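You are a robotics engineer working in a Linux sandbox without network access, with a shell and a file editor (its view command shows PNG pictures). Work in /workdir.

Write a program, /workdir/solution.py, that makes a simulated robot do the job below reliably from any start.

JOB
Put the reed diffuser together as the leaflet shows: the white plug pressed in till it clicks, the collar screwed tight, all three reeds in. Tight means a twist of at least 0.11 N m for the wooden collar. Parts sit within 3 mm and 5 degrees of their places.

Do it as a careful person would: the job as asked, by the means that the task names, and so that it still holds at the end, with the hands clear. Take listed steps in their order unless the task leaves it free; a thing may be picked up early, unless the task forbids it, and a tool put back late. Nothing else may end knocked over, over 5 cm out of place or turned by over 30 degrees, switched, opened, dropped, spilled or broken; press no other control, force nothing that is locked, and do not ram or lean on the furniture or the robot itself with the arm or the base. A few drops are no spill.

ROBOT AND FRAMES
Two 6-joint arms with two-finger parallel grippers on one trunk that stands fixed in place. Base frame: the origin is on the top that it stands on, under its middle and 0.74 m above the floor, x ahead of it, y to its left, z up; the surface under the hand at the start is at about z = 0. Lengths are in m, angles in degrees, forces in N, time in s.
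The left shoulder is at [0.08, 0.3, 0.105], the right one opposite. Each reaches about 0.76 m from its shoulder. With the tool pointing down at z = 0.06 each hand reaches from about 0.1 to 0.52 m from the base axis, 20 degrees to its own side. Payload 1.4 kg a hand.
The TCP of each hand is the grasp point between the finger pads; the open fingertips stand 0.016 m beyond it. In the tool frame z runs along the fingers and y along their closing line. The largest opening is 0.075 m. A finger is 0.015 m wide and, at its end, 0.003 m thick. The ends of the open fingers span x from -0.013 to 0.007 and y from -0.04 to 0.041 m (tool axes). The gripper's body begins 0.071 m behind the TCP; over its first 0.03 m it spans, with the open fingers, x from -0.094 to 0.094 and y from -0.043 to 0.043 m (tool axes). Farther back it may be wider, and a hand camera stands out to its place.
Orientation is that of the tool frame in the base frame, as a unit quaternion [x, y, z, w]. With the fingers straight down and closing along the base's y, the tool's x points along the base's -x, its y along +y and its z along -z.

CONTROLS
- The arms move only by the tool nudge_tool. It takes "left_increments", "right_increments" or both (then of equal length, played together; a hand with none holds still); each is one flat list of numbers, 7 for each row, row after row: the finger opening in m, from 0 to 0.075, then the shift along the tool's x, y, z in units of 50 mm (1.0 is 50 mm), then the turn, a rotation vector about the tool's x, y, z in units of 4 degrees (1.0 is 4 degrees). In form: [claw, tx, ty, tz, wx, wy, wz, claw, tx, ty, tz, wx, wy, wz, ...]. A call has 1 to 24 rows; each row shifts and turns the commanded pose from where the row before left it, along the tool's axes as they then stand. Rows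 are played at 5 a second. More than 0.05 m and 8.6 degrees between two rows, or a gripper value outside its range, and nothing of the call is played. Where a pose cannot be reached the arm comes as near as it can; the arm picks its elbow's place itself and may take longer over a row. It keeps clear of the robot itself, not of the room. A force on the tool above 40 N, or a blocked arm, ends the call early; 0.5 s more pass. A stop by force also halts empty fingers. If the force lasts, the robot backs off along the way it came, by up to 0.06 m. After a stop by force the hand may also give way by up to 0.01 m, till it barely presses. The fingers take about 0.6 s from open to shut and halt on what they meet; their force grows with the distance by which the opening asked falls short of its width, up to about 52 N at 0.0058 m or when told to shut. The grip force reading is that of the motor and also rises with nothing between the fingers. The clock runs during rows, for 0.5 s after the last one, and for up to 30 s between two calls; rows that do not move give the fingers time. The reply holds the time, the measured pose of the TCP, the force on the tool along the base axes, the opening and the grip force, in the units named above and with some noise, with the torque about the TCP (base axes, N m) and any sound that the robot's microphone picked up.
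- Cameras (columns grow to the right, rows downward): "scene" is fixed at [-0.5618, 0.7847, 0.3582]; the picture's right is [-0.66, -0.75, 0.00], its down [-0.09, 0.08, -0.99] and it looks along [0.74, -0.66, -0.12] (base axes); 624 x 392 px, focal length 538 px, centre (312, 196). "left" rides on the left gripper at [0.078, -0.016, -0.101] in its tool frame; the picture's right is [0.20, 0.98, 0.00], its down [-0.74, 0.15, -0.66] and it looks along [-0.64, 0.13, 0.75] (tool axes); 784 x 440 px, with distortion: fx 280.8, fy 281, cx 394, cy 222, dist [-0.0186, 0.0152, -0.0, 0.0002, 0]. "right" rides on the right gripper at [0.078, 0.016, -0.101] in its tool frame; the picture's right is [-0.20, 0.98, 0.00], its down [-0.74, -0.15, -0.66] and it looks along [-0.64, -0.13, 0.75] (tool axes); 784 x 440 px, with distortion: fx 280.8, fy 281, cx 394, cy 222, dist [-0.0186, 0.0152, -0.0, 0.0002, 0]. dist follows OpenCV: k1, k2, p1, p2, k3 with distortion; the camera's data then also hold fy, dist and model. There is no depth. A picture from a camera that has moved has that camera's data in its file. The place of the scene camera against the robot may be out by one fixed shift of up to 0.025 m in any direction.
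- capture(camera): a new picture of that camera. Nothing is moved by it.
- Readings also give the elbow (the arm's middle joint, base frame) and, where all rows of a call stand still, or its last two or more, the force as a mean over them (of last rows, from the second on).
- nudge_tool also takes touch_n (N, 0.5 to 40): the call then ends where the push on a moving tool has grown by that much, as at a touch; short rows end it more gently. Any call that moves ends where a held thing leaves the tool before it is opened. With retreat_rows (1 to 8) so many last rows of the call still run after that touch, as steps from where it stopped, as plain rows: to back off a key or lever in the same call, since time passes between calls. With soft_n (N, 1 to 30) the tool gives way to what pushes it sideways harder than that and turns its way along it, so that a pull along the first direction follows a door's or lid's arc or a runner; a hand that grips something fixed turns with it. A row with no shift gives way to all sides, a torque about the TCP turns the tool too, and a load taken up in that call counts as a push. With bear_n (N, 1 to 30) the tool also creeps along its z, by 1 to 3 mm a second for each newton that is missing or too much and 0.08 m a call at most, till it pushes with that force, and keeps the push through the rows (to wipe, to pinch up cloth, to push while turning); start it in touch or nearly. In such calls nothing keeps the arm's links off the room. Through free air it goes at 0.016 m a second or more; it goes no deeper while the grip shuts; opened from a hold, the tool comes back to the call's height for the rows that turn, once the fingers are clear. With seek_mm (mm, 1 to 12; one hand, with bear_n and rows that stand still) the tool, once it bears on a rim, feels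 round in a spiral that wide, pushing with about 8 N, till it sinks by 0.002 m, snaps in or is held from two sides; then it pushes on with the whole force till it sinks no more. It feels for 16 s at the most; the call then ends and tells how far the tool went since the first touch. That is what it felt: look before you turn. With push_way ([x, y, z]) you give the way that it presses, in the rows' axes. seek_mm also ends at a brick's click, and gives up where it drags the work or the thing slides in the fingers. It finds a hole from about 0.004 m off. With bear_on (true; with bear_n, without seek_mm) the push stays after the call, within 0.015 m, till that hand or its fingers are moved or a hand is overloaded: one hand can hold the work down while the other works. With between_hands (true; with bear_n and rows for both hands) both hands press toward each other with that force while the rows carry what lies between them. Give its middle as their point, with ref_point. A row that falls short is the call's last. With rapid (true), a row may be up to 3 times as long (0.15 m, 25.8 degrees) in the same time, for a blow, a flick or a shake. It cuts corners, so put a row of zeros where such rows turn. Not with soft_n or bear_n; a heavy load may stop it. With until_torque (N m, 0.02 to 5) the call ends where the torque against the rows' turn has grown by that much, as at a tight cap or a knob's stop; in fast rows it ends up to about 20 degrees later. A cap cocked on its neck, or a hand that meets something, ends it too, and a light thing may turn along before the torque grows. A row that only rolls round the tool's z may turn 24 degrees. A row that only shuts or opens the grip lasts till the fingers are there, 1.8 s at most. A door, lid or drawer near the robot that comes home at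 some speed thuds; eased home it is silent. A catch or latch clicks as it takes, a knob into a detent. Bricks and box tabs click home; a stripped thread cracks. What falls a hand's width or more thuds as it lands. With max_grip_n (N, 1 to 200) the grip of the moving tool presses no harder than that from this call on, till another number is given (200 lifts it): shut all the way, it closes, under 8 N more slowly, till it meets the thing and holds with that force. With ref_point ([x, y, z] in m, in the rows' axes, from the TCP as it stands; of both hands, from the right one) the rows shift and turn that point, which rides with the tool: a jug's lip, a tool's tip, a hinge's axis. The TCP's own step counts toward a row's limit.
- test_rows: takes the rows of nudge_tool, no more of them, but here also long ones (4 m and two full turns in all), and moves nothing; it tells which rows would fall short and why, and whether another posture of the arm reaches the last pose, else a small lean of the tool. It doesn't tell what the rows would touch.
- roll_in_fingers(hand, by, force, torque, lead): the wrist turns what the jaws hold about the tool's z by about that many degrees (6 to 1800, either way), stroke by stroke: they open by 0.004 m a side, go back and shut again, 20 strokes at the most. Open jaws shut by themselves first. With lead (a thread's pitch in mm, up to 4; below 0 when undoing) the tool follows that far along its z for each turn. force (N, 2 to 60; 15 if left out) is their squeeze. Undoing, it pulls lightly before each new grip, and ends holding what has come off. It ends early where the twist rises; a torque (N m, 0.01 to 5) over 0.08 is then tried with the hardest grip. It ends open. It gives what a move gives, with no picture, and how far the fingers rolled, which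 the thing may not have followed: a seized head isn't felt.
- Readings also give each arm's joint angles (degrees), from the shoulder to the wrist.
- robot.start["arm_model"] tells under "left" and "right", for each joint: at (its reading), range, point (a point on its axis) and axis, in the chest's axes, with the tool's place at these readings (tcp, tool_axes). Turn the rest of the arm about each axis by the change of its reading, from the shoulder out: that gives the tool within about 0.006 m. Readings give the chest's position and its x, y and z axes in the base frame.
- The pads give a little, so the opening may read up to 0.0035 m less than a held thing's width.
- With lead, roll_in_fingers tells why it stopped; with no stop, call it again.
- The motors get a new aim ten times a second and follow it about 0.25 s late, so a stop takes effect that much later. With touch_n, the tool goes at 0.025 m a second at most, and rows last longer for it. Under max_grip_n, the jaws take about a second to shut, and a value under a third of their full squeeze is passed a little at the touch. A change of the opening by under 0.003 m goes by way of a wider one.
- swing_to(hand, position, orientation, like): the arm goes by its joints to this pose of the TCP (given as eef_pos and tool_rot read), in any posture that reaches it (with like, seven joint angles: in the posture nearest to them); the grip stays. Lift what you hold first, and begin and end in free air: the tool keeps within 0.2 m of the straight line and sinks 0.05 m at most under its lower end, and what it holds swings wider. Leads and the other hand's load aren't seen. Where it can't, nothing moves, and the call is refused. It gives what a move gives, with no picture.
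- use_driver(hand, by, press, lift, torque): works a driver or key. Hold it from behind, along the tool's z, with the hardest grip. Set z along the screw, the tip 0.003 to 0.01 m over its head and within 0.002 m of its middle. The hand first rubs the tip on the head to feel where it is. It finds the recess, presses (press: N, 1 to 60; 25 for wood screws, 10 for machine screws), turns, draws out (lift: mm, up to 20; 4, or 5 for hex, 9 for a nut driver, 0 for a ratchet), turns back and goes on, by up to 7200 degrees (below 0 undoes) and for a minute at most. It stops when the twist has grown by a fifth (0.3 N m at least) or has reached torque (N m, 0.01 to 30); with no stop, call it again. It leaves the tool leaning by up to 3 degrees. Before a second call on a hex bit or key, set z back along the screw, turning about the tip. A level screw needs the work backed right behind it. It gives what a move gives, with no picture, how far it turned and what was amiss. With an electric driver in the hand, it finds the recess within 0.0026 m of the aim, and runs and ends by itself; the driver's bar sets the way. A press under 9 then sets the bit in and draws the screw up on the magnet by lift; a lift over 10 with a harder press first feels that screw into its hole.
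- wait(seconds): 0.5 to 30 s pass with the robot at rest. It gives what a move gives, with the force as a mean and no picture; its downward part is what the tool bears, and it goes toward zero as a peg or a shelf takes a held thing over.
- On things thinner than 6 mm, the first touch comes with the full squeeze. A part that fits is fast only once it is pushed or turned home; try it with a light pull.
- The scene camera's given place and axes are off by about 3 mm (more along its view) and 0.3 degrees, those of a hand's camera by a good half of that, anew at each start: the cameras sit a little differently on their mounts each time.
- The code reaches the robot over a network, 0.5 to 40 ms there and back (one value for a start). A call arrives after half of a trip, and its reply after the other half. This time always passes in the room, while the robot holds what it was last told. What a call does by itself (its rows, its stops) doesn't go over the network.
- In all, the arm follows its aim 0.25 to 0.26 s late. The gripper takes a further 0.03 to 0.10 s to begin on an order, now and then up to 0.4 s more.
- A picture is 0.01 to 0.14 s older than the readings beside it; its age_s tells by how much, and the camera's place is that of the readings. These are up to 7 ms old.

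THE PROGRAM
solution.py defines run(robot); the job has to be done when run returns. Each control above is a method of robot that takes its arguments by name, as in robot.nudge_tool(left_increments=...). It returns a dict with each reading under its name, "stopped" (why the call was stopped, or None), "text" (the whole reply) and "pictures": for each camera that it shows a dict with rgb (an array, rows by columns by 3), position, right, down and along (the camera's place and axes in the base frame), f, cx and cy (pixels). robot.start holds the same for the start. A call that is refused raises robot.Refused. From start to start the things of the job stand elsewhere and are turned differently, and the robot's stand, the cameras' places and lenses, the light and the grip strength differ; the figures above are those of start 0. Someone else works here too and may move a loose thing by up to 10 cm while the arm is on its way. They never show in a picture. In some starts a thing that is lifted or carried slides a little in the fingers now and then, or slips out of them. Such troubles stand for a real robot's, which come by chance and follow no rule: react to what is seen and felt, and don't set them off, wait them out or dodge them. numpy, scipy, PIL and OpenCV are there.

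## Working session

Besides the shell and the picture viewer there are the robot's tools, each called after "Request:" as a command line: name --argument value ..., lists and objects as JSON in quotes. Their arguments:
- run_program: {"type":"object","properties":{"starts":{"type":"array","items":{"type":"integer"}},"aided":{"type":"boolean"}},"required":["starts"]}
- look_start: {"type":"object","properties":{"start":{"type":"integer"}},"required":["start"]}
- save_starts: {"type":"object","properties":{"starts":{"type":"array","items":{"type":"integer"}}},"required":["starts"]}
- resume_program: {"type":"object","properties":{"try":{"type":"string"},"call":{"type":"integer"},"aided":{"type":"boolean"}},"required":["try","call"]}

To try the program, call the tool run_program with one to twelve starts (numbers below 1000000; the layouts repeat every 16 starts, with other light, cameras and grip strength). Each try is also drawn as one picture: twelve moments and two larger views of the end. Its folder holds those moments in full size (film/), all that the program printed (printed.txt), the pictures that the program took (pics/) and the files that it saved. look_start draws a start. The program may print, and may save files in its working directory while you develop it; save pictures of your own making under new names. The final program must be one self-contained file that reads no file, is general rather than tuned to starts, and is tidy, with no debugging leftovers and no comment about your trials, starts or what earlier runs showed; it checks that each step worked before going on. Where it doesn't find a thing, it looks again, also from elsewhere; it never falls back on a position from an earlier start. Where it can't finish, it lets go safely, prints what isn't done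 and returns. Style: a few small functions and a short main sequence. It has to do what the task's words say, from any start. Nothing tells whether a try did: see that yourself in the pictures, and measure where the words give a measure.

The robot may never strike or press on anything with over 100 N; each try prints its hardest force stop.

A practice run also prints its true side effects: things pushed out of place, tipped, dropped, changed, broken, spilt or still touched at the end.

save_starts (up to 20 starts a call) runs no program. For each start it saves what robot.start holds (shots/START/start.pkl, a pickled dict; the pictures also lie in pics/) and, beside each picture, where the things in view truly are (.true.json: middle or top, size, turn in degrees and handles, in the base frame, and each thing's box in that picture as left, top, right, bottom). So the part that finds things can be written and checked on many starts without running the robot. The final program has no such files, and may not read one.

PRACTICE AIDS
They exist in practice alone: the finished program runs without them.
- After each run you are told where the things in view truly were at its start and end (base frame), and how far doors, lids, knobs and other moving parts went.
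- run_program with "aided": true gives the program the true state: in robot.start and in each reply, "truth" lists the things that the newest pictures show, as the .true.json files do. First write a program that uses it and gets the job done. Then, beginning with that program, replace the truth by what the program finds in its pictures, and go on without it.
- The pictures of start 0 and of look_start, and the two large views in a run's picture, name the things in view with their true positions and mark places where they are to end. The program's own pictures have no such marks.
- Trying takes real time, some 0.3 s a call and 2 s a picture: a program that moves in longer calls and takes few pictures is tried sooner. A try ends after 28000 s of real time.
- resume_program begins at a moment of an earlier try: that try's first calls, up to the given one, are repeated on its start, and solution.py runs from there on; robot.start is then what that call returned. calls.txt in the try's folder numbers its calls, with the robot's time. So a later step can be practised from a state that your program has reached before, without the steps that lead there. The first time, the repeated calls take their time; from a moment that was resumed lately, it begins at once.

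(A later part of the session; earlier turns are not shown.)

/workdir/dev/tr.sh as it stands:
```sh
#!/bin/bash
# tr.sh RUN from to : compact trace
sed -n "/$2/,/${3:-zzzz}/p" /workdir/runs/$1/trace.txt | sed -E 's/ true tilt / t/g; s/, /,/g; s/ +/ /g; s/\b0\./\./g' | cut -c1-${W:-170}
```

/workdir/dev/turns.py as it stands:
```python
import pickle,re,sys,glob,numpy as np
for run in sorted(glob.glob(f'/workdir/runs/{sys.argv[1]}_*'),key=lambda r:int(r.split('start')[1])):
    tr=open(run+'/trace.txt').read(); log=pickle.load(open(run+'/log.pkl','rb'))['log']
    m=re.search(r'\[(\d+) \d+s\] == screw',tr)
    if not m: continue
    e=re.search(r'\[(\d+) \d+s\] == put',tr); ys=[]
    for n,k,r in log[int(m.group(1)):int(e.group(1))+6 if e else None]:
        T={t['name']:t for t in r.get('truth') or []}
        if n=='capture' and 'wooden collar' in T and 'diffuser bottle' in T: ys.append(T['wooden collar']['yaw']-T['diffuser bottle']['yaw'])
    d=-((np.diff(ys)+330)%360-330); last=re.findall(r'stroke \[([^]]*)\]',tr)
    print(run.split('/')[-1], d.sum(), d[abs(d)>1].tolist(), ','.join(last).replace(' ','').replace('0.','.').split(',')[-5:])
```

```bash
cd /workdir && cat src/e_plan.py src/h_choose.py; cat dev/off.py
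```

```text
# ---------------------------------------------------------------- keeping clear

# Balls (x, y, z, radius) in the tool frame; those of a finger are counted from its pad.
FINGER_BALLS = np.array([[-0.001, 0.002, 0.012, 0.004], [-0.003, 0.003, 0.0, 0.008], [-0.007, 0.006, -0.019, 0.012],
                         [-0.011, 0.010, -0.039, 0.017], [-0.005, 0.015, -0.056, 0.016], [-0.04, 0.014, -0.06, 0.02],
                         [-0.075, 0.014, -0.068, 0.018]])
BODY_BALLS = np.array([[x, y, -0.086, 0.023] for x in (-0.018, -0.07) for y in (-0.025, 0.025)]
                      + [[-0.044, 0, z, 0.033] for z in (-0.12, -0.16)] + [[-0.082, 0, -0.1, 0.018], [0.005, 0, -0.125, 0.012], [0.03, 0, -0.12, 0.014], [0.052, 0, -0.116, 0.016]])
STAND = [([0, 0, 0], [0, 0, 0.1], 0.055), ([0, 0, 0.05], [-0.15, 0, 0.6], 0.035)] + [([0.06, y, 0], [0.06, y, 0.08], 0.05) for y in (-0.3, 0.3)]
PARK = np.array([-10.0, -25, 85, 80, 90, 0])
ABOVE_BOTTLE = 0.12
RIM_TOP, PLUG_TOP_LOOSE, PLUG_TOP, COLLAR_TOP_LOOSE, COLLAR_TOP, REED_TOP = 0.1, 0.111, 0.108, 0.119, 0.113, 0.183
PITCH, SECTOR_RADIUS = 0.003, 0.0058


def balls_of(arm, q, opening, load=()):
    """The arm as balls: the fingers first, then the load, the hand, wrist, forearm and upper arm."""
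    shoulder, elbow, pitch, wrist, tool = arm.links(q)
    finger = FINGER_BALLS + [0, opening / 2, 0, 0]
    hand = np.vstack([finger, finger * [1, -1, 1, 1], *load, BODY_BALLS, [*arm.mount[:3, 3] + [0.005, 0, -0.007], 0.021]])
    centres = [carry(tool, hand[:, :3]), carry(pitch, [[0, 0, 0], [-0.06, 0, WRIST]]),
               carry(elbow, [[-0.055 * (1 - k / 5), 0, 0.05 * k] for k in range(5)]),
               carry(shoulder, [[0, 0, 0.053 * k] for k in range(5, -1, -1)])]
    return np.vstack(centres), np.r_[hand[:, 3], 0.042, 0.038, 0.06, [0.04] * 4, 0.055, [0.045] * 4, 0.055]


def distance_to_rods(points, rods):
    """From each point to the nearest of some cylinders (one end, other end, radius)."""
    start, end, radius = (np.array(column, float) for column in zip(*rods))
    way, offset = unit(end - start), points[:, None] - (start + end) / 2
    along = abs((offset * way).sum(2))
    across = np.sqrt(np.maximum((offset ** 2).sum(2) - along ** 2, 0))
    return np.hypot(np.maximum(across - radius, 0), np.maximum(along - np.linalg.norm(end - start, axis=1) / 2, 0)).min(1)


class Thing:
    """A loose thing, and where it was last seen."""

    def __init__(self, name, shape):
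        self.name, self.shape, self.pose, self.fitted = name, shape, None, False
        self.tries = 0  # how often the robot has set out to fit it

    def middle(self):
        return self.shape.middle(self.pose)


class Room:
    """The arms and what they work on and must keep clear of."""

    def __init__(self, robot):
        self.arms = [Arm(robot, "left"), Arm(robot, "right")]
        self.bottle, self.plug, self.collar = Thing("bottle", BOTTLE), Thing("plug", PLUG), Thing("collar", COLLAR)
        self.reeds = [Thing("reed", REED) for _ in range(3)]
        self.things = [self.bottle, self.plug, self.collar, *self.reeds]
        self.leaflet, self.sockets, self.boards = None, [], None
        self.turned = 0.0  # by how many degrees the collar has been screwed down

    def other(self, arm):
        return self.arms[arm is self.arms[0]]

    def holder(self, thing):
        return next((arm for arm in self.arms if arm.held is thing), None)

    def head(self):
        """What now forms the top of the bottle."""
        return next((thing for thing in (self.collar, self.plug) if thing.fitted), self.bottle)

    def has_clicked(self):
        return any(sound in arm.heard for arm in self.arms for sound in ("snap", "click"))

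    def head_top(self):
        if self.collar.fitted:
            return max(COLLAR_TOP_LOOSE - PITCH * self.turned / 360, COLLAR_TOP)
        return (PLUG_TOP if self.has_clicked() else PLUG_TOP_LOOSE) if self.plug.fitted else RIM_TOP

    def note_head(self, pose):
        """Notes where on the table the bottle's head is, and with it all that is fitted."""
        place = pose[:3, 3] * LEVEL
        for thing in self.things:
            if thing.fitted:
                thing.pose = shift(place - self.bottle.pose[:3, 3] * LEVEL) @ thing.pose
        self.bottle.pose = shift(place + UP * RIM_TOP)
        self.head().pose = shift(place + UP * self.head_top())

    def rods(self, skip=()):
        standing = [thing for thing in self.things if thing.pose is not None and thing not in skip and not self.holder(thing)]
        return STAND + self.sockets + [rod for thing in standing for rod in thing.shape.rods(thing.pose)]

    def distance_to_leaflet(self, points):
        local = carry(np.linalg.inv(self.leaflet), points)
        slope = np.arctan2(0.0965, 0.265)
        faces = [(abs(local[:, 0]) - 0.0965) * np.cos(slope) + local[:, 2] * np.sin(slope), abs(local[:, 1]) - 0.215, local[:, 2] - 0.265]
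        return np.maximum(np.linalg.norm(np.maximum(faces, 0), axis=0) * 0.9, np.max(faces, axis=0))

    def gauge(self, arm, opening=None, skip=(), load=(), others=(), high=False):
        """A function that tells the arm's clearance at given joint angles. Others are further postures of the other
        arm. With high, all that is lower than the bottle counts as tight, as things there may have been moved."""
        opening, rods, other = arm.width() if opening is None else opening, self.rods(skip), self.other(arm)
        other_load = other.held.shape.balls(other.hold) if other.held else ()
        blocked = [balls_of(other, q, OPEN, other_load) for q in (other.joints(), *others)]
        other_centres, other_radii = (np.concatenate(column) for column in zip(*blocked))

        def clearance(q):
            if not arm.spare_range(q) > 0.5:
                return -1.0
            centres, radii = balls_of(arm, q, opening, load)
            points, low = centres[:-2], 2 * len(FINGER_BALLS) + len(load)
            free = np.min([distance_to_rods(points, rods), self.distance_to_leaflet(points), 0.62 - points[:, 0], 0.58 - abs(points[:, 1]),
                           points[:, 2] + np.where(np.arange(len(points)) < low, 0.015, -0.005),
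                           (cdist(points, other_centres) - other_radii).min(1) - 0.01], axis=0) - radii[:-2]
            own = cdist(centres[:-13], centres[-6:]) - radii[:-13, None] - radii[-6:] - 0.005
            height = max((centres[:-6, 2] - radii[:-6]).min() - ABOVE_BOTTLE + 0.02, 0.01) if high else 1.0
            return min(free.min(), own.min(), height)
        return clearance


def find_route(clearance, start, goal, margin=0.02):
    """Stations in joint space from start to goal that keep the margin, or None."""
    ends = [(start, min(clearance(start), margin) - 0.002), (goal, min(clearance(goal), margin) - 0.002)]

    def is_free(a, b):
        count = int(abs(b - a).max() / 2) + 2
        for q in np.linspace(a, b, count)[np.argsort(np.arange(count) % 5, kind="stable")]:
            if clearance(q) < min(margin, *(least + abs(q - end).max() * 0.001 for end, least in ends)):
                return False
        return True

    if is_free(start, goal):
        return [goal]
    trees = [[[start]], [[goal]]]
    for attempt in range(800):
        grown, other = trees[attempt % 2], trees[1 - attempt % 2]
        target = start + (goal - start) * RANDOM.random() + RANDOM.normal([0, -12, -5, -5, 0, 0], 15 + attempt / 50)
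        branch = min(grown, key=lambda b: np.linalg.norm(b[-1] - target))
        target = branch[-1] + (target - branch[-1]) * RANDOM.uniform(0.3, 1)
        if clearance(target) > 0 and is_free(branch[-1], target):
            grown.append(branch + [target])
            near = min(other, key=lambda b: np.linalg.norm(b[-1] - target))
            if is_free(target, near[-1]):
                route = (grown[-1] + near[::-1])[::1 if attempt % 2 == 0 else -1]
                for k in range(len(route) - 2, 0, -1):
                    if is_free(route[k - 1], route[k + 1]):
                        del route[k]
                return route[1:]
    return None


def route_to(room, arm, goal):
    """Stations that take the arm to these joint angles through free air, if need be by way of its parking place; or None."""
    start, opening = arm.joints(), max(arm.width(), arm.opening)
    load = arm.held.shape.balls(arm.hold) if arm.held else ()
    for high, margin, stops in ((True, 0.02, [goal]), (False, 0.012, [goal]), (False, 0.008, [PARK, goal])):
        clearance = room.gauge(arm, opening, load=load, high=high)
        legs = [clearance(end) > 0 and find_route(clearance, begin, end, margin) for begin, end in zip([start, *stops], stops)]
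        if all(legs):
            return sum(legs, [])
    return None


def travel(room, arm, goal):
    route = route_to(room, arm, goal)
    if route is None:
        raise Setback(f"the {arm.side} arm has no free way")
    arm.follow(route)


# ---------------------------------------------------------------- choosing grips, stances and viewpoints

SPINS = np.arange(0, 360, 7.5)
EASY = 0.02


def ease(arm, clearance, tools):
    """How much room the arm has in the tightest of these poses, up to EASY; not above 0 if it cannot take one."""
    path, least = [], EASY
    for tool in tools:
        path.append(arm.solve(tool))
        least = min(least, (arm.spare_range(path[-1]) - 3) * 0.002)
        if least <= 0:
            return 0.0
    return min(least, *(clearance(q) - 0.005 for q in path))


def hold_for(shape, lean):
    """The part's pose in the tool frame when it is held with the fingers leaning by this much from its axis."""
    return np.linalg.inv(tool_pose(-UP * shape.depth, 0, lean) @ shift(UP * (shape.past - FINGERTIP)))


def opening_for(shape):
    return min(2 * shape.radius + 0.024, OPEN)


def safe_height(tool):
    """The height over which the tool comes and goes. With its camera on the upper side the wrist cannot get high."""
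    return ABOVE_BOTTLE if tool[2, 0] < 0.05 else 0.0


def backed_off(tool):
    """The tool drawn back along its fingers."""
    return tool @ shift(-UP * max(0.05, (safe_height(tool) + 0.02 - tool[2, 3]) / max(-tool[2, 2], 0.5)))


def way_out(tool, shape, hold):
    """The poses that lift a held part out of where it sits and away."""
    lowest = shape.corners(backed_off(tool) @ hold)[:, 2].min()
    return [shift(UP * 0.05) @ tool, shift(UP * max(0.0, safe_height(tool) - lowest)) @ backed_off(tool)]


def clear_of_floor(tool, floor):
    """The tool drawn back, if need be, till its fingertips are just over this height."""
    lowest = carry(tool, FINGER_CORNERS[:2])[:, 2].min()
    return tool @ shift(UP * max(floor + 0.001 - lowest, 0) / tool[2, 2])


def best_pick(room, arm, thing, pose, lean):
    """The ease and the tool pose of the easiest way to take a thing that lies so, with this lean."""
    shape, best = thing.shape, (0.0, None)
    empty = room.gauge(arm, opening_for(shape), skip=[thing, room.bottle] if shape.middle(pose)[2] > 0.1 else [thing])
    hold, floor = hold_for(shape, lean), shape.corners(pose)[:, 2].min()
    loaded = room.gauge(arm, 2 * shape.radius, skip=[thing], load=shape.balls(hold))
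    for spin in SPINS:
        tool = pose @ turn("z", spin) @ np.linalg.inv(hold)
        if tool[2, 2] < -0.3 and abs(tool[2, 1]) < 0.35:
            tool = clear_of_floor(tool, floor)
            room_left = ease(arm, empty, [backed_off(tool), tool, tool @ shift(-UP * 0.03)])
            if room_left > 0:
                first, last = way_out(tool, shape, hold)
                room_left = min(room_left, ease(arm, loaded, [first, *line_between(first, last, 0.03)]))
            merit = room_left and room_left - 0.004 * abs(tool[2, 1]) + 2e-5 * arm.spare_range(arm.solve(tool))
            best = max(best, (merit, tool), key=lambda pick: pick[0])
    return best


def stances(room, arm, shape, hold, places, opening=None):
    """For each of SPINS, the ease of holding a part upright with its top at each of these places and letting it go."""
    clearance = room.gauge(arm, opening or 2 * shape.radius + 0.016, skip=[room.bottle, room.plug, room.collar] if shape is not REED else ())
    eases = []
    for spin in SPINS:
        tools = [shift(place) @ turn("z", spin) @ np.linalg.inv(hold) for place in places]
        eases.append(ease(arm, clearance, [*tools, backed_off(tools[-1])]))
    return np.array(eases)


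def easiest_spin(eases):
    """The spin in the middle of the easiest stretch, or None."""
    smooth = sum(np.roll(eases, step) for step in range(-3, 4)) / 7
    return SPINS[np.argmax(np.where(eases > 0, eases + smooth, -1))] if eases.max() > 0 else None


def longest_stroke(possible):
    """The spin from which the longest clockwise turn can be made, and its length in degrees."""
    lengths = [len(list(itertools.takewhile(lambda k: possible[k], range(first, first - 21, -1)))) for first in range(len(SPINS))]
    return SPINS[np.argmax(lengths)], max(max(lengths) - 1, 0) * SPINS[1]


def choose_stroke(room):
    """The arm that can turn the bottle's head farthest, its first pose against the head and the length of that turn."""
    head, options = room.head(), []
    for arm, lean in itertools.product(room.arms, range(0, 61, 10)):
        hold = hold_for(head.shape, lean)
        eases = stances(room, arm, head.shape, hold, [head.pose[:3, 3]], opening_for(head.shape))
        for least, bonus in ((0.01, 100), (0.002, 0)):
            spin, length = longest_stroke(eases > least)
            merit = length and length + 100 - abs(lean - 10) * 1.5 + bonus * (length >= 60)
            options.append((merit, arm, turn("z", spin) @ np.linalg.inv(hold), length))
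    merit, *best = max(options, key=lambda option: option[0])
    if not merit:
        raise Stuck(f"there is no room to work on the {head.name}")
    return best


def bare_spots(room):
    """Places on the table that are away from the boards and from all things, the nearest to the table's middle first."""
    bare = cv2.dilate(room.boards.astype(np.uint8), np.ones((25, 25)))[::20, ::20] == 0
    places = GRID[::20, ::20][bare]
    places = places[open_table(room, places) & (distance_to_rods(places, room.rods()) > 0.05) & (room.distance_to_leaflet(places) > 0.08)]
    return places[np.argsort(np.linalg.norm(places - [0.28, 0, 0], axis=1))]


def choose_laying(room, arm, shape, hold):
    """A tool pose that lays a held part on a bare spot, upright if that can be done and else on its side; or None."""
    clearance = room.gauge(arm, 2 * shape.radius + 0.016, load=shape.balls(hold) if shape is REED else ())
    for tilt, spot in itertools.product((90, 70) if shape is REED else (0, -20, 30, 90, 110), bare_spots(room)[:25:3]):
        lying = turn("y", tilt) @ shift(UP * shape.depth)
        lying = shift(-UP * shape.corners(lying)[:, 2].min()) @ lying
        tools = [shift(spot + UP * 0.002) @ turn("z", spin) @ lying @ np.linalg.inv(hold) for spin in SPINS[::2]]
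        eases = [tool[2, 2] < -0.3 and ease(arm, clearance, [way_out(tool, shape, hold)[1], tool, shift(UP * 0.05) @ tool]) for tool in tools]
        if max(eases) > 0.003:
            return tools[np.argmax(eases)]
    return None


def laying_merit(room, arm, shape, hold):
    tool = choose_laying(room, arm, shape, hold)
    return 0.0 if tool is None else EASY if tilt_of(tool @ hold) < 45 else EASY / 10


def choose_pick(room, thing, use, least_lean=0):
    """The arm and the tool pose of the best grip on a thing, or None twice. Use rates a hold for what follows.
    A lying reed may be taken at either end; that end then counts as its top."""
    best, poses, tilt = (0.0, None, None, thing.pose), [thing.pose], tilt_of(thing.pose)
    if thing.shape is REED and tilt > 60:
        poses.append(thing.pose @ shift(-UP * REED.height) @ turn("x", 180))
    for arm, lean in itertools.product(room.arms, range(least_lean, 181, 10)):
        room_to_watch = min(np.linalg.norm((room.other(arm).foot[:3, 3] - room.bottle.middle()) * LEVEL) / 0.28, 1)
        liking = room_to_watch / (1 + abs(lean - 15) / 100)
        for pose in poses if tilt - 55 <= lean <= tilt + 72 and liking * EASY / 2 > best[0] else ():
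            room_left, tool = best_pick(room, arm, thing, pose, lean)
            if room_left > 0 and (later := use(arm, hold_for(thing.shape, lean))) > 0:
                best = max(best, (liking / (1 / room_left + 1 / later), arm, tool, pose), key=lambda pick: pick[0])
    _, arm, tool, thing.pose = best
    return arm, tool


def side_of(way):
    return round(np.degrees(np.arctan2(way[1], way[0])) / 15)


def viewpoints(room, arm, points, elevations, nearest=0.15, others=()):
    """Postures from which the arm's camera has these points in its picture and a free sight of the first:
    (merit, joint angles, direction to the camera). Blind guesses take turns with changes to the best of each side."""
    clearance, other, found, best = room.gauge(arm, OPEN, others=others), room.other(arm), [], {}
    centres, radii = balls_of(other, other.joints(), other.width())
    low, high = np.transpose([(-180, 180), (0, 85), (-110, 110), (-1.15, 1.15), (-0.55, 0.1), (nearest, 0.48)])
    for count, guess in enumerate(RANDOM.uniform(low, high, (60000, 6))):
        if best and count % 4 == 0 and len(found) < 100 * len(best):
            guess = list(best.values())[RANDOM.integers(len(best))][1] + RANDOM.normal(0, 0.04, 6) * (high - low)
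        heading, lean, roll, right, down, distance = guess
        tool = tool_pose(0, heading, lean) @ turn("z", roll)
        lens = tool @ arm.lens()
        way = -lens[:3, :3] @ unit(np.array([right, down, 1]))
        tool[:3, 3] = points[0] + way * distance - lens[:3, 3]
        if not (elevations[0] < np.degrees(np.arcsin(way[2])) < elevations[1] and tool[2, 3] > ABOVE_BOTTLE + 0.02 and distance > nearest):
            continue
        q, sight = arm.solve(tool), points[0] + way * np.arange(0.05, distance, 0.015)[:, None]
        if arm.spare_range(q) > 2 and arm.would_see(tool, points):
            free_sight = min((cdist(sight, centres) - radii).min(), room.distance_to_leaflet(sight).min(), distance_to_rods(sight, STAND).min())
            if free_sight > 0.005 and (free := clearance(q)) > 0.022:
                merit = min(free, 0.04) + min(free_sight, 0.03) - 0.25 * distance - abs(q - PARK).sum() * 4e-5
                found.append((merit, q, way))
                if merit > best.get(side_of(way), [-np.inf])[0]:
                    best[side_of(way)] = merit, guess
        if count > 8000 and len(best) > 8:
            break
    return found


def column(point, heights, radius):
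    """Points round an upright column: its middle line at the first height, then its rims at the others."""
    return point + np.vstack([UP * heights[0], *(around(np.arange(0, 360, 60)) * radius + UP * z for z in heights[1:])])


def spread_out(found, count):
    """Of these viewpoints, some good ones that see from different sides."""
    def merit_of(group):
        crossings = [min(abs(np.cross(unit(a[2] * LEVEL), unit(b[2] * LEVEL))[2]), 0.9) for a, b in itertools.combinations(group, 2)]
        return np.mean([merit for merit, _, _ in group]) + 0.1 * min(crossings, default=0)

    sides = {side_of(way): (merit, q, way) for merit, q, way in sorted(found, key=lambda v: v[0])}
    return [q for _, q, _ in max(itertools.combinations(sides.values(), min(count, len(sides))), key=merit_of)] if sides else []


def lookouts(room, arm, found, count):
    """Of these viewpoints, some good ones that see from different sides and that the arm can get to."""
    for _ in range(4):
        postures = spread_out(found, count)
        blocked = [q for q in postures if not route_to(room, arm, q)]
        found = [viewpoint for viewpoint in found if all(abs(viewpoint[1] - q).max() > 25 for q in blocked)]
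        if not blocked:
            break
    return postures
import glob, json, sys
for f in sorted(glob.glob('/workdir/src/[a-y]_*.py')): exec(compile(open(f).read(), f, 'exec'))
import pickle, time
np.set_printoptions(precision=4, suppress=True, linewidth=170)
def load(run, cache=None):
    d = pickle.load(open(f'/workdir/runs/{run}/log.pkl', 'rb')); log = d['log']
    class R: start = pickle.load(open(f'/workdir/dev/cache_{cache}.pkl', 'rb'))[0] if cache is not None else log[0][2]
    arms = [Arm(R, s) for s in ('left', 'right')]
    if run[:3] in ('019', '020'): d['errors'] = pickle.load(open(f"/workdir/dev/err_{run.split('start')[1]}.pkl", 'rb'))
    for a, e in zip(arms, d['errors']): a.set_error(e)
    views = []; truth = {}
    for i, (name, kw, r) in enumerate(log):
        for a in arms:
            if name == 'nudge_tool' and a.side + '_increments' in kw: a.opening = kw[a.side + '_increments'][-7]
            if a.side + '_gripper_width' in r: a.reply = r
        if r.get('truth'):
            truth = dict(truth); truth.update({t['name']: t for t in r['truth']}); rs = [t for t in r['truth'] if t['name'] == 'diffuser reed']
            if len(rs) == 3: truth['reeds'] = rs
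        if name == 'capture' and kw['camera'] != 'scene' and 'pictures' in r:
            v = View(arms[kw['camera'] == 'right'], r['pictures'][kw['camera']]); v.truth = truth; v.index = i; v.hands = [(a.pose(), a.width()) for a in arms]; views.append(v)
    return arms, views, d
def zoom(view, point, span, size=380, curves=(), gamma=1.0):
    """A virtual upright camera aimed at the point."""
    point = np.array(point, float); z = unit(point - view.origin); x = np.cross(z, UP) if abs(z[2]) < .985 else -view.pose[:3, 0]; x = unit(x - z * (x @ z)); y = np.cross(z, x)
    g = (np.arange(size) - size / 2 + .5) / size * span
    uv = view.project(point + g[None, :, None] * x + g[:, None, None] * y).astype(np.float32)
    im = cv2.remap(view.rgb, uv[..., 0], uv[..., 1], cv2.INTER_CUBIC); im = (255 * (im / 255.) ** gamma).astype(np.uint8)
    for c in curves:
        d = np.asarray(c) - view.origin; d = d * (np.linalg.norm(point - view.origin) / (d @ z))[:, None]
        for p in np.c_[d @ x, d @ y] / span * size + size / 2 - .5: cv2.circle(im, tuple((p * 16).astype(int).tolist()), 10, (0, 255, 0), -1, cv2.LINE_AA, 4)
    return im
def sheet(tiles, cols, path='/tmp/a.png'):
    tiles = list(tiles) + [np.zeros_like(tiles[0])] * (-len(tiles) % cols)
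    cv2.imwrite(path, np.vstack([np.hstack(tiles[i:i + cols]) for i in range(0, len(tiles), cols)])[..., ::-1])
def ring(c, r, n=24): a = np.arange(n) * 2 * np.pi / n; return np.array(c) + r * np.c_[np.cos(a), np.sin(a), 0 * a]
SURV = {s: (f'020_start{s}' if s in (9, 13, 14, 15) else f'019_start{s}') for s in range(16)}
def all_truth(d):
    T = {}; reeds = []
    for _, _, r in d['log']:
        for t in r.get('truth') or []:
            if t['name'] == 'diffuser reed':
                if not any(np.linalg.norm(np.subtract(t['centre'], u['centre'])) < .02 for u in reeds): reeds.append(t)
            else: T[t['name']] = t
    T['reeds'] = reeds
    return T
def room_of(s):
    arms, views, d = load(SURV[s]); room = Room(arms[0].robot); room.arms = arms
    return room, views, all_truth(d)
def load2(run):
    """Views of a run with the new dev log (pictures from pics/)."""
    d = pickle.load(open(f'/workdir/runs/{run}/log.pkl', 'rb')); log = d['log']
    class R: start = log[0][2]
    files = [f for f in sorted(glob.glob(f'/workdir/runs/{run}/pics/*.png'), key=lambda f: int(f.split('/')[-1].split('_')[0])) if not f.split('/')[-1].startswith('000')]
    caps = [i for i, l in enumerate(log) if l[0] == 'capture']; files = files[len(files) - len(caps):]
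    arms = [Arm(R, s) for s in ('left', 'right')]
    for a, e in zip(arms, d['errors']): a.set_error(e)
    class Lazy(dict):
        def __missing__(s, i):
            for a in arms: a.reply = next(l[2] for l in log[i::-1] if a.side + '_gripper_width' in l[2])
            side = log[i][1]['camera']; p = dict(log[i][2]['pictures'][side], rgb=cv2.imread(files[caps.index(i)])[..., ::-1].copy())
            v = s[i] = View(arms[side == 'right'], p); v.hands = {a.side: (a.pose(), a.width()) for a in arms}
            v.truth = {t['name']: t for t in log[i][2].get('truth') or []}; v.reeds = [t for t in log[i][2].get('truth') or [] if t['name'] == 'diffuser reed']
            return v
    d['caps'] = caps
    return arms, Lazy(), d
def dots(view, shape, pose): return carry(pose, shape.outline(view, pose)[0])
import re
def room_at(run, call, loaded=None):
    """The room as of the last snapshot before this call, with the arms as they stood at it."""
    arms, V, d = loaded or load2(run); start, snaps = pickle.load(open(f'/workdir/runs/{run}/snaps.pkl', 'rb'))
    state = ([s for s in snaps if s['call'] <= call] or snaps[:1])[-1]; room = Room(arms[0].robot); room.arms = arms
    for t, dd in zip(room.things, state['things']): t.__dict__.update(dd)
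    for a, dd, h in zip(arms, state['arms'], state['held']):
        a.hold = dd['hold']; a.held = None if h is None else room.things[h]
        a.reply = next(l[2] for l in d['log'][call::-1] if a.side + '_gripper_width' in l[2]); a.relax()
    room.__dict__.update(state['room']); return room, V, d
def events(run, word): return [(int(m.group(1)), m.group(2)) for m in re.finditer(r'\[(\d+) \d+s\] +' + word + r'(.*)', open(f'/workdir/runs/{run}/trace.txt').read())]
def views_before(V, d, call, n):
    caps = [c for c in d['caps'] if c <= call]
    return [V[c] for c in caps[-(18 if n == 20 and call < 65 else n):]]
def true_reeds(views):
    out = []
    for v in views[::-1]:
        for t in v.reeds:
            if not any(np.linalg.norm(np.subtract(t['centre'], u['centre'])) < .004 for u in out): out.append(t)
    return out
RUNS = sorted((r.split('/')[-1] for r in glob.glob('/workdir/runs/0*') if int(r.split('/')[-1][:3]) >= 22), key=lambda r: (r[:3], int(r.split('start')[1])))
```

```bash
cd /workdir && for s in 36 44 37 42; do echo "#### $s"; grep -A14 DROP runs/025_start$s/trace.txt | cut -c1-260; done; python dev/turns.py 025
```

```text
#### 36
[74 120s] DROP plug [271.6, 271.2, 171.3] 14
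[75 122s]   HEARD thud
[76 124s] SETBACK dropped on purpose []
[102 170s] locate bottle 6 True [0.39] [([323.2, 60.0, 100.0], 0, 'err [-0.8, -1.0, 0.0] true tilt 0')]
[122 215s] locate plug 6 False [0.53, 0.29] [([271.9, 270.8, 12.6], 14, 'err [-131.1, 197.8, -3.4] true tilt 95')]
[178 291s] locate plug 24 False [0.56, 0.38, 0.34, 0.41, 0.33, 0.33, 0.38, 0.39] [([271.9, 270.8, 12.6], 14, 'err [-131.1, 197.8, -3.4] true tilt 95')]
[201 357s] locate plug 30 False [0.56, 0.38, 0.41, 0.31, 0.33, 0.33, 0.38, 0.39] [([271.9, 270.8, 12.6], 14, 'err [-131.1, 197.8, -3.4] true tilt 95')]
[224 446s] locate plug 36 False [0.56, 0.38, 0.36, 0.31, 0.3, 0.3, 0.23, 0.31] [([271.9, 270.8, 12.6], 14, 'err [-131.1, 197.8, -3.4] true tilt 95')]
[245 512s] locate plug 42 False [0.53, 0.37, 0.28, 0.39, 0.29, 0.32, 0.28, 0.3] [([271.9, 270.8, 12.6], 14, 'err [-131.1, 197.8, -3.4] true tilt 95')]
[267 592s] locate plug 48 False [0.45, 0.37, 0.29, 0.39, 0.29, 0.32, 0.28, 0.3] [([271.9, 270.8, 12.6], 14, 'err [-131.1, 197.8, -3.4] true tilt 95')]
[289 668s] locate plug 54 False [0.45, 0.34, 0.29, 0.39, 0.31, 0.29, 0.28, 0.28] [([271.9, 270.8, 12.6], 14, 'err [-131.1, 197.8, -3.4] true tilt 95')]
[291 700s] end; real 1559 cpu 348 {'nudge_tool': 657, 'wait': 146, 'capture': 170}
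#### 44
[75 125s] DROP plug [185.1, 65.3, 187.7] 11
[76 126s]   HEARD thud
[77 128s] SETBACK dropped on purpose []
[102 177s] locate bottle 6 True [0.47] [([131.7, 152.3, 100.0], 0, 'err [0.7, 0.3, 0.0] true tilt 0')]
[122 217s] locate plug 6 True [0.69, 0.56, 0.52, 0.46] [([290.3, -12.4, 14.4], 72, 'err [1.3, -0.4, 0.4] true tilt 73')]
[122 217s] pick plug right 60
[126 238s]  sight [0.91] moved [-0.4, -0.8, -0.4] err [1.0, -1.2, 0.4] true tilt 73
[129 240s]  sight [0.8] moved [-1.4, 0.3, 0.1] err [-0.3, -0.8, 0.4] true tilt 73
[134 246s]  sight [0.78] moved [0.3, 0.3, 0.1] err [0.0, -0.5, 0.4] true tilt 73
[135 248s]  grip 0.0281 [-3.0, 0.0, 10.9]
[137 261s]  stance 112.5 2 lookouts
[145 278s]  aligned 3 of 3 [23, 21, 14] [131.3, 152.5, 100.0]
[145 278s]  hold [0.37, 0.86, 0.4, 0.36, 0.56, 0.66] tip-head [2.3, 1.6, 25.2] tilt 3.5 H [-4.5, -1.8, 11.7] part err [2.3, -0.4, 0.2] true tilt 3 head err [0.3, 0.5, 0.0] true tilt 0
[155 288s]  aligned 3 of 3 [21, 23, 14] [131.4, 152.4, 100.0]
[155 288s]  hold [0.46, 0.38, 0.6, 0.43, 0.67] tip-head [-3.4, 1.9, 24.3] tilt 0.1 H [-6.9, -0.1, 14.2] part err [1.0, 1.4, 1.3] true tilt 1 head err [0.4, 0.4, 0.0] true tilt 0
--
[457 861s] DROP reed [346.3, -204.6, 267.7] 6
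[458 863s]   HEARD thud
[459 864s] SETBACK dropped on purpose []
[484 911s] locate bottle 6 True [0.77] [([130.8, 164.3, 100.0], 0, 'err [0.8, 0.3, 0.0] true tilt 0')]
[498 942s]  aligned 4 of 4 [16, 16, 16, 16] [131.0, 164.3, 113.0]
[498 942s]  ribs 20.0 -99.0
[498 942s] free [0.63, 0.81, 0.83, 0.79, 0.84] 3 []
[498 942s] == put_in_reed call 498
[575 1056s] locate reed 24 True [0.97, 0.83, 0.8, 0.45, 0.16, 0.28] [([269.2, -114.1, 96.5], 1, 'err [0.2, -0.1, -0.5] true tilt 2'), ([454.2, -170.6, 4.7], 91, 'err [2.2, 0.4, 1.7] true tilt 90'), ([304.0, -164.3, 96.5], 2, 'err [1.0, 0.7, -0.5] true tilt 2')
[575 1056s] pick reed right 50
[579 1074s]  sight [1.0] moved [-0.3, 0.2, -0.5] err [0.8, 0.9, -1.0] true tilt 2
[582 1076s]  sight [1.0] moved [0.1, -0.1, 0.4] err [0.9, 0.8, -0.6] true tilt 2
[586 1080s]  sight [1.0] moved [-0.1, -0.1, 0.4] err [0.8, 0.7, -0.3] true tilt 2
[587 1082s]  grip 0.004 [-34.4, 0.0, -23.6]
[589 1090s]  stance 82.5 2 lookouts
#### 37
[163 286s] DROP collar [336.3, 62.8, 160.2] 1
[164 288s]   HEARD thud
[165 290s] SETBACK dropped on purpose []
[190 331s] locate bottle 6 True [0.29, 0.7] [([361.2, -12.6, 100.0], 0, 'err [2.2, 0.4, 0.0] true tilt 0')]
[210 371s] locate collar 6 True [0.67, 0.57, 0.42, 0.29, 0.4] [([308.3, 59.0, 21.4], 91, 'err [1.3, 1.0, -0.6] true tilt 90')]
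[210 371s] pick collar left 50
[215 396s]  sight [0.85] moved [-0.9, -1.0, 0.2] err [0.3, 0.3, -0.6] true tilt 90
[218 398s]  sight [0.85] moved [0.6, 0.8, 0.0] err [0.9, 1.1, -0.6] true tilt 90
[223 403s]  sight [0.85] moved [-0.1, -0.5, 0.1] err [0.9, 0.7, -0.6] true tilt 90
[224 405s]  grip 0.0419 [-8.3, 0.0, 1.7]
[226 420s]  stance 277.5 2 lookouts
[235 441s]  aligned 3 of 3 [22, 23, 14] [360.0, -12.4, 108.0]
[235 441s]  hold [0.72, 0.8, 0.72, 0.82, 0.79] tip-head [0.2, -1.3, 24.0] tilt 0.7 H [-10.0, 0.9, 1.0] part err [1.3, 0.2, 0.3] true tilt 1 head err [1.0, 0.6, 0.0] true tilt 0
[244 457s]  lower True off [0.8, 1.1, 0.6, 0.5, 0.8, 0.8, 0.6, 0.6, 0.5] Fz [1.2, 1.1, 1.1, -0.3, 0.9, 1.2, -0.2, 0.9, 1.1]
[246 461s]  sink 6 over lowest 4.8 top 118.0 [0.51 1.54 7.27]
--
[431 766s] DROP reed [302.8, -32.5, 211.7] 1
[432 767s]   HEARD thud
[433 768s] SETBACK dropped on purpose []
[458 821s] locate bottle 6 True [0.66] [([365.5, -10.0, 100.0], 0, 'err [1.5, 0.0, 0.0] true tilt 0')]
[472 851s]  aligned 4 of 4 [16, 16, 16, 16] [365.4, -10.2, 113.0]
[472 851s]  ribs 112.0 -128.0
[472 851s] free [0.57, 0.92, 0.74, 0.76, 0.74] 3 []
[472 851s] == put_in_reed call 472
[492 895s] locate reed 6 True [0.65, 0.76, 0.9, 0.59, 0.13, 0.56, 0.85, 0.44] [([312.5, -151.0, 96.5], 1, 'err [1.5, -1.0, -0.5] true tilt 1'), ([353.1, -186.0, 96.6], 2, 'err [0.1, 9.0, -0.4] true tilt 2'), ([356.3, -198.1, 96.5], 2, 'err [3.3, -3.1, -0.5] tr
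[492 895s] pick reed right 40
[496 907s]  sight [1.0] moved [-0.3, 0.7, -1.3] err [1.3, -0.4, -1.8] true tilt 1
[499 909s]  sight [1.0] moved [0.1, 0.2, 0.6] err [1.3, -0.2, -1.2] true tilt 1
[502 912s]  sight [1.0] moved [0.0, -0.1, -0.6] err [1.4, -0.2, -1.8] true tilt 1
[503 914s]  grip 0.0037 [-29.1, 0.0, -28.2]
[505 918s]  stance 37.5 2 lookouts
#### 42
[73 119s] DROP plug [276.4, 15.9, 142.3] 1
[74 120s]   HEARD thud
[75 122s] SETBACK dropped on purpose []
[100 168s] locate bottle 6 True [0.43] [([264.9, -49.8, 100.0], 0, 'err [0.9, 0.2, 0.0] true tilt 0')]
[120 209s] locate plug 6 True [0.77] [([276.2, 14.1, 10.3], 1, 'err [0.2, 0.1, 0.3] true tilt 0')]
[120 209s] pick plug left 20
[124 221s]  sight [0.89] moved [-0.3, 0.2, -0.0] err [-0.1, 0.3, 0.3] true tilt 0
[127 224s]  sight [0.73] moved [-0.3, 0.0, -0.0] err [-0.4, 0.2, 0.3] true tilt 0
[131 228s]  sight [0.73] moved [-0.4, -0.3, -0.0] err [-0.8, -0.1, 0.3] true tilt 0
[132 230s]  grip 0.0283 [-1.6, 0.0, 8.7]
[134 236s]  stance 277.5 2 lookouts
[143 252s]  aligned 3 of 3 [25, 25, 16] [264.3, -48.1, 100.0]
[143 252s]  hold [0.45, 0.64, 0.49, 0.6, 0.69] tip-head [0.6, -1.3, 26.5] tilt 0.8 H [-1.5, -0.5, 7.6] part err [0.0, 1.5, 0.5] true tilt 1 head err [0.3, 1.9, 0.0] true tilt 0
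[154 266s]  aligned 3 of 3 [25, 25, 16] [264.3, -48.1, 100.0]
[154 266s]  hold [0.49, 0.47, 0.61, 0.69, 0.67] tip-head [-0.4, 0.2, 23.3] tilt 0.4 H [-1.5, -0.5, 7.8] part err [-0.0, 1.1, 0.3] true tilt 1 head err [0.3, 1.9, 0.0] true tilt 0
--
[359 633s] DROP reed [372.8, 88.3, 339.8] 27
[360 635s]   HEARD thud, thud
[361 636s] SETBACK dropped on purpose []
[387 697s] locate bottle 6 True [0.66] [([267.4, -47.7, 100.0], 0, 'err [-0.6, 0.3, 0.0] true tilt 0')]
[401 729s]  aligned 4 of 4 [16, 16, 16, 16] [267.5, -47.3, 113.0]
[401 729s]  ribs 0.0 -1.0
[401 729s] free [0.63, 0.9, 0.82, 0.91, 0.83] 3 []
[401 729s] == put_in_reed call 401
[422 782s] locate reed 6 False [0.78, 0.46, 0.36] [([267.2, -216.8, 96.6], 3, 'err [0.2, 0.2, -0.4] true tilt 3'), ([372.9, 89.3, 79.2], 27, 'err [-58.1, -145.7, 76.2] true tilt 90'), ([301.7, -271.0, 96.5], 1, 'err [-0.3, -0.0, -0.5] true tilt 2')]
[478 860s] locate reed 24 True [0.77, 0.92, 0.95, 0.63, 0.92, 0.38, 0.4, 0.44] [([432.2, 235.6, 3.4], 89, 'err [1.2, 0.6, 0.4] true tilt 90'), ([267.5, -217.6, 96.8], 5, 'err [0.5, -0.6, -0.2] true tilt 3'), ([301.9, -271.1, 96.6], 2, 'err [-0.1, -0.1, -0.4] t
[478 860s] pick reed left 40
[482 878s]  sight [1.0] moved [0.4, 0.2, -0.9] err [0.8, -0.4, -1.2] true tilt 3
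[485 880s]  sight [1.0] moved [-2.0, -0.4, -0.3] err [-1.3, -0.8, -1.4] true tilt 3
[489 884s]  sight [1.0] moved [1.8, 0.2, -2.0] err [0.6, -0.7, -3.4] true tilt 3
[490 886s]  grip 0.0043 [-27.6, 0.0, -27.5]
025_start37 723.0 [105.0, 103.0, 105.0, 105.0, 102.0, 105.0, 98.0] ['.11', '.16', '.26', '.26', '.25']
025_start42 719.0 [133.0, 133.0, 135.0, 133.0, 134.0, 51.0] ['.06', '.09', '.19', '.3', '.24']
025_start44 720.0 [104.0, 104.0, 103.0, 104.0, 104.0, 104.0, 97.0] ['.1', '.16', '.24', '.24', '.24']
```

```bash
cd /workdir && for s in 38 39 40 41 43 45 46 47; do echo "#### $s"; grep -A7 DROP runs/025_start$s/trace.txt | cut -c1-220; done
```

```text
#### 38
[73 120s] DROP plug [377.7, 76.9, 204.9] 17
[74 121s]   HEARD thud
[75 123s] SETBACK dropped on purpose []
[102 180s] locate bottle 6 True [0.5] [([390.2, 92.7, 100.0], 0, 'err [1.2, 0.7, 0.0] true tilt 0')]
[123 229s] locate plug 6 True [0.83] [([459.3, -130.9, 11.2], 175, 'err [-0.7, 2.1, 1.2] true tilt 180')]
[123 229s] pick plug None None
[123 229s] Traceback (most recent call last):
  File "solution.py", line 1935, in run
#### 39
[135 225s] DROP collar [228.5, -127.2, 164.4] 8
[136 226s]   HEARD thud
[137 229s] SETBACK dropped on purpose []
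[162 273s] locate bottle 6 True [0.77] [([315.4, -90.6, 100.0], 0, 'err [-0.6, 3.4, 0.0] true tilt 0')]
[182 309s] locate collar 6 False [0.42, 0.41] [([228.2, -127.5, 17.0], 8, 'err [92.2, -7.5, 2.0] true tilt 180')]
[229 374s] locate collar 21 True [0.79] [([132.7, -114.2, 14.5], 179, 'err [-3.3, 5.8, -0.5] true tilt 180')]
[229 374s] pick collar None None
[229 374s] Traceback (most recent call last):
#### 40
[73 123s] DROP plug [81.8, -38.9, 161.8] 6
[74 124s]   HEARD thud
[75 126s] SETBACK dropped on purpose []
[100 176s] locate bottle 6 True [0.46] [([88.2, -56.4, 100.0], 0, 'err [0.2, 1.6, 0.0] true tilt 0')]
[120 222s] locate plug 6 True [0.37, 0.82] [([70.7, 134.4, 10.5], 178, 'err [-0.3, 2.4, 0.5] true tilt 180')]
[120 222s] pick plug None None
[120 222s] Traceback (most recent call last):
  File "solution.py", line 1935, in run
#### 41
[119 198s] DROP collar [225.9, 24.1, 172.9] 4
[120 199s]   HEARD thud
[121 202s] SETBACK dropped on purpose []
[146 247s] locate bottle 6 True [0.68] [([201.0, 38.5, 100.0], 0, 'err [2.0, 2.5, 0.0] true tilt 0')]
[166 289s] locate collar 6 True [0.7, 0.72, 0.35] [([361.8, -91.4, 23.5], 179, 'err [2.8, 0.6, -0.5] true tilt 180')]
[166 289s] pick collar None None
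[166 289s] Traceback (most recent call last):
  File "solution.py", line 1935, in run
#### 43
[111 193s] DROP collar [297.0, -2.2, 393.0] 36
[112 194s]   HEARD thud, thud, thud
[113 196s]   HEARD thud, thud
[113 196s] SETBACK dropped on purpose []
[138 249s] locate bottle 6 True [0.7, 0.31, 0.38] [([293.9, 36.4, 100.0], 0, 'err [0.9, -0.6, 0.0] true tilt 0')]
[158 288s] locate collar 6 False [0.37, 0.28, 0.32] [([297.9, -2.0, 23.9], 36, 'err [1972.9, 3927.0, 742.9] true tilt 90')]
[214 365s] locate collar 24 False [0.37, 0.42, 0.44, 0.37, 0.44, 0.31, 0.39, 0.37] [([297.9, -2.0, 23.9], 36, 'err [1972.9, 3927.0, 742.9] true tilt 90')]
[237 435s] locate collar 30 False [0.37, 0.42, 0.44, 0.37, 0.44, 0.31, 0.39, 0.37] [([297.9, -2.0, 23.9], 36, 'err [1972.9, 3927.0, 742.9] true tilt 90')]
#### 45
[171 280s] DROP collar [190.9, -164.2, 234.6] 15
[172 282s]   HEARD thud, thud
[173 284s]   HEARD thud, thud
[173 284s] SETBACK dropped on purpose []
[198 328s] locate bottle 6 True [0.39, 0.73] [([185.4, -189.9, 100.0], 0, 'err [-0.6, 0.1, 0.0] true tilt 0')]
[218 369s] locate collar 6 False [0.4, 0.41, 0.39, 0.5] [([190.9, -164.5, 19.1], 14, 'err [1241.9, -802.5, 737.1] true tilt 90')]
[274 453s] locate collar 24 False [0.44, 0.46, 0.42, 0.4, 0.45, 0.37, 0.34, 0.37] [([190.9, -164.5, 19.1], 14, 'err [1241.9, -802.5, 737.1] true tilt 90')]
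[298 534s] locate collar 30 False [0.44, 0.47, 0.42, 0.4, 0.45, 0.37, 0.34, 0.37] [([190.9, -164.5, 19.1], 14, 'err [1241.9, -802.5, 737.1] true tilt 90')]
#### 46
[74 126s] DROP plug [81.7, -16.6, 219.2] 16
[75 128s]   HEARD thud
[76 130s] SETBACK dropped on purpose []
[102 182s] locate bottle 6 True [0.46] [([129.8, 45.6, 100.0], 0, 'err [0.8, -1.4, 0.0] true tilt 0')]
[123 232s] locate plug 6 True [0.37, 0.77] [([150.9, -122.5, 10.6], 178, 'err [1.9, 0.5, 0.6] true tilt 180')]
[123 232s] pick plug None None
[123 232s] Traceback (most recent call last):
  File "solution.py", line 1935, in run
#### 47
[193 352s] DROP collar [320.5, -247.9, 217.2] 10
[194 354s]   HEARD thud
[195 356s] SETBACK dropped on purpose []
[223 409s] locate bottle 6 False [0.23] [([239.4, -319.3, 100.0], 0, 'err [-0.6, -0.3, 0.0] true tilt 0')]
[279 484s] locate bottle 24 True [0.77] [([239.2, -319.5, 100.0], 0, 'err [-0.8, -0.5, 0.0] true tilt 0')]
[357 608s] locate collar 24 True [0.72] [([339.2, -281.5, 21.3], 90, 'err [-0.8, 0.5, -0.7] true tilt 90')]
[357 608s] pick collar None None
[357 608s] Traceback (most recent call last):
```

```bash
cd /workdir && W=330 dev/tr.sh 025_start44 586 900 | tail -50
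```

```text
[586 1080s] sight [1.0] moved [-.1,-.1,.4] err [.8,.7,-.3] t2
[587 1082s] grip .004 [-34.4,.0,-23.6]
[589 1090s] stance 82.5 2 lookouts
[597 1128s] aligned 2 of 3 [33,29] [130.7,164.3,113.0]
[597 1128s] SETBACK the reed is hidden [.86,.9,.96,.0]
[643 1201s] locate bottle 13 True [.39,.83] [([130.8,164.7,100.0],0,'err [.8,.7,.0] t0')]
[653 1225s] aligned 3 of 3 [16,16,16] [130.8,164.9,113.0]
[653 1225s] ribs 20.0 -99.0
[653 1225s] free [.66,.84,.73,.78] 3 []
[653 1225s] == put_in_reed call 653
[653 1225s] SET DOWN
[661 1254s] sink 3 over lowest -.5 top 47.2 [-1.19 -.45 4.2 ]
[739 1398s] locate reed 24 False [.93,.89,.75,.59] [([269.2,-114.1,96.5],1,'err [.2,-.1,-.5] t2'),([454.2,-170.6,4.7],91,'err [2.2,.4,1.7] t90'),([303.4,-12.3,20.4],72,'err [2.4,-.3,17.4] t90')]
[761 1476s] locate reed 30 False [.92,.89,.75,.17] [([269.2,-114.1,96.5],1,'err [.2,-.1,-.5] t2'),([454.2,-170.6,4.7],91,'err [2.2,.4,1.7] t90'),([303.4,-12.3,20.4],72,'err [2.4,-.3,17.4] t90')]
[784 1549s] locate reed 36 False [.93,.89,.64,.17] [([269.2,-114.1,96.5],1,'err [.2,-.1,-.5] t2'),([454.2,-170.6,4.7],91,'err [2.2,.4,1.7] t90'),([303.4,-12.3,20.4],72,'err [2.4,-.3,17.4] t90')]
[804 1604s] locate reed 42 False [.87,.85,.65] [([269.2,-114.1,96.5],1,'err [.2,-.1,-.5] t2'),([454.2,-170.6,4.7],91,'err [2.2,.4,1.7] t90'),([303.4,-12.3,20.4],72,'err [2.4,-.3,17.4] t90')]
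[825 1659s] locate reed 48 False [.89,.54,.86,.64,.37] [([269.2,-114.1,96.5],1,'err [.2,-.1,-.5] t2'),([454.2,-170.6,4.7],91,'err [2.2,.4,1.7] t90'),([303.4,-12.3,20.4],72,'err [2.4,-.3,17.4] t90')]
[846 1713s] locate reed 54 False [.86,.54,.85,.63,.36] [([269.2,-114.1,96.5],1,'err [.2,-.1,-.5] t2'),([454.2,-170.6,4.7],91,'err [2.2,.4,1.7] t90'),([303.4,-12.3,20.4],72,'err [2.4,-.3,17.4] t90')]
[848 1724s] end; real 3407 cpu 487 {'nudge_tool': 2093,'wait': 283,'capture': 371}
```

```bash
cd /workdir && W=330 dev/tr.sh 025_start37 503 700 | head -60
```

```text
[503 914s] grip .0037 [-29.1,.0,-28.2]
[505 918s] stance 37.5 2 lookouts
[513 932s] aligned 3 of 3 [19,24,23] [364.7,-9.5,113.0]
[513 932s] hold [.94,.96,.95,1.0,.95] tip-head [-35.1,4.7,17.2] tilt .4 H [-31.4,.3,-30.9] part err [1.1,1.3,1.7] t0 head err [.7,.5,-.3] t0
[524 946s] aligned 2 of 3 [24,19] [365.3,-9.0,113.0]
[524 946s] hold [.91,.93,.97,.0,1.0] tip-head [-6.3,1.1,7.7] tilt .1 H [-32.1,1.8,-30.4] part err [1.0,1.4,1.2] t0 head err [1.3,1.0,-.3] t0
[537 968s] lower True off [.5,.8,1.4,.9,.4,.9,.7,.4,.5,.7,.4,.5,.5] Fz [2.1,2.1,1.7,2.6,2.5,2.1,1.7,2.2,2.6,1.9,2.0,1.2,1.4]
[555 1004s] aligned 4 of 4 [16,16,16,16] [365.4,-9.5,113.0]
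[555 1004s] ribs 112.0 -128.0
[555 1004s] free [.64,.75,.82,.82,.78] 2 [(np.float64(1.8),'err [.7,.2,.5] t1')]
[555 1004s] == put_in_reed call 555
[555 1004s] pick reed left 50
[559 1016s] sight [1.0] moved [-4.1,-6.5,-.7] err [-3.1,3.9,-1.1] t2
[562 1018s] sight [1.0] moved [-1.1,-2.1,-.6] err [-4.0,2.2,-1.7] t2
[567 1024s] sight [.9] moved [1.7,.9,.0] err [-2.2,3.5,-1.7] t2
[568 1025s] grip .0044 [-36.4,.0,-23.5]
[570 1033s] stance 300.0 2 lookouts
[579 1055s] aligned 2 of 3 [21,23] [365.1,-9.3,113.0]
[579 1055s] hold [.54,.92,.94,.0,.88] tip-head [10.8,-29.4,18.1] tilt 3.8 H [-45.2,-.4,-18.2] part err [1.3,1.0,1.5] t4 head err [1.1,.7,-.3] t0
[591 1070s] aligned 2 of 3 [23,21] [365.6,-10.4,113.0]
[591 1070s] hold [.81,.97,.95,.0,1.0] tip-head [14.7,-33.1,15.2] tilt .2 H [-46.0,.1,-17.0] part err [1.2,.5,1.7] t0 head err [1.6,-.4,-.3] t0
[603 1088s] aligned 2 of 3 [21,24] [366.4,-10.0,113.0]
[603 1088s] hold [.43,.92,.93,.0,.99] tip-head [1.3,-5.2,7.6] tilt .1 H [-46.7,1.2,-18.0] part err [2.8,.9,2.1] t0 head err [2.4,-.0,-.3] t0
[616 1110s] lower True off [.7,.9,.4,.8,.5,.7,.6,.8,.1,.6,1.1,1.4,.6] Fz [.1,1.4,1.3,2.1,1.2,2.2,-.8,1.6,1.3,1.3,1.2,.3,-1.1]
[635 1158s] aligned 4 of 4 [16,16,16,16] [365.1,-9.8,113.0]
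[635 1158s] ribs 114.0 -128.0
[635 1158s] free [.58,.69,.8,.85,.83] 1 [(np.float64(1.8),'err [.4,-.4,.5] t1'),(np.float64(2.6),'err [1.7,-.4,.5] t1')]
[635 1158s] == put_in_reed call 635
[635 1158s] pick reed right 40
[639 1167s] SETBACK the reed is not seen where it was [.09]
[663 1218s] locate bottle 6 True [.62] [([365.5,-10.3,100.0],0,'err [1.5,-.3,.0] t0')]
[678 1257s] aligned 4 of 4 [17,16,17,15] [365.3,-9.5,113.0]
[678 1257s] ribs 112.0 -128.0
[678 1257s] free [.62,.77,.81,.75,.88] 1 [(np.float64(1.8),'err [.6,.2,.5] t1'),(np.float64(1.8),'err [.9,1.1,.5] t1')]
[678 1257s] == put_in_reed call 678
[700 1312s] locate reed 6 False [.52,.54,.35] [([360.6,-8.8,95.5],2,'err [.6,.2,.5] t1'),([367.9,-13.9,95.5],2,'err [.9,1.1,.5] t1'),([356.3,-198.1,96.5],2,'err [-12.7,-91.1,84.5] t90')]
```

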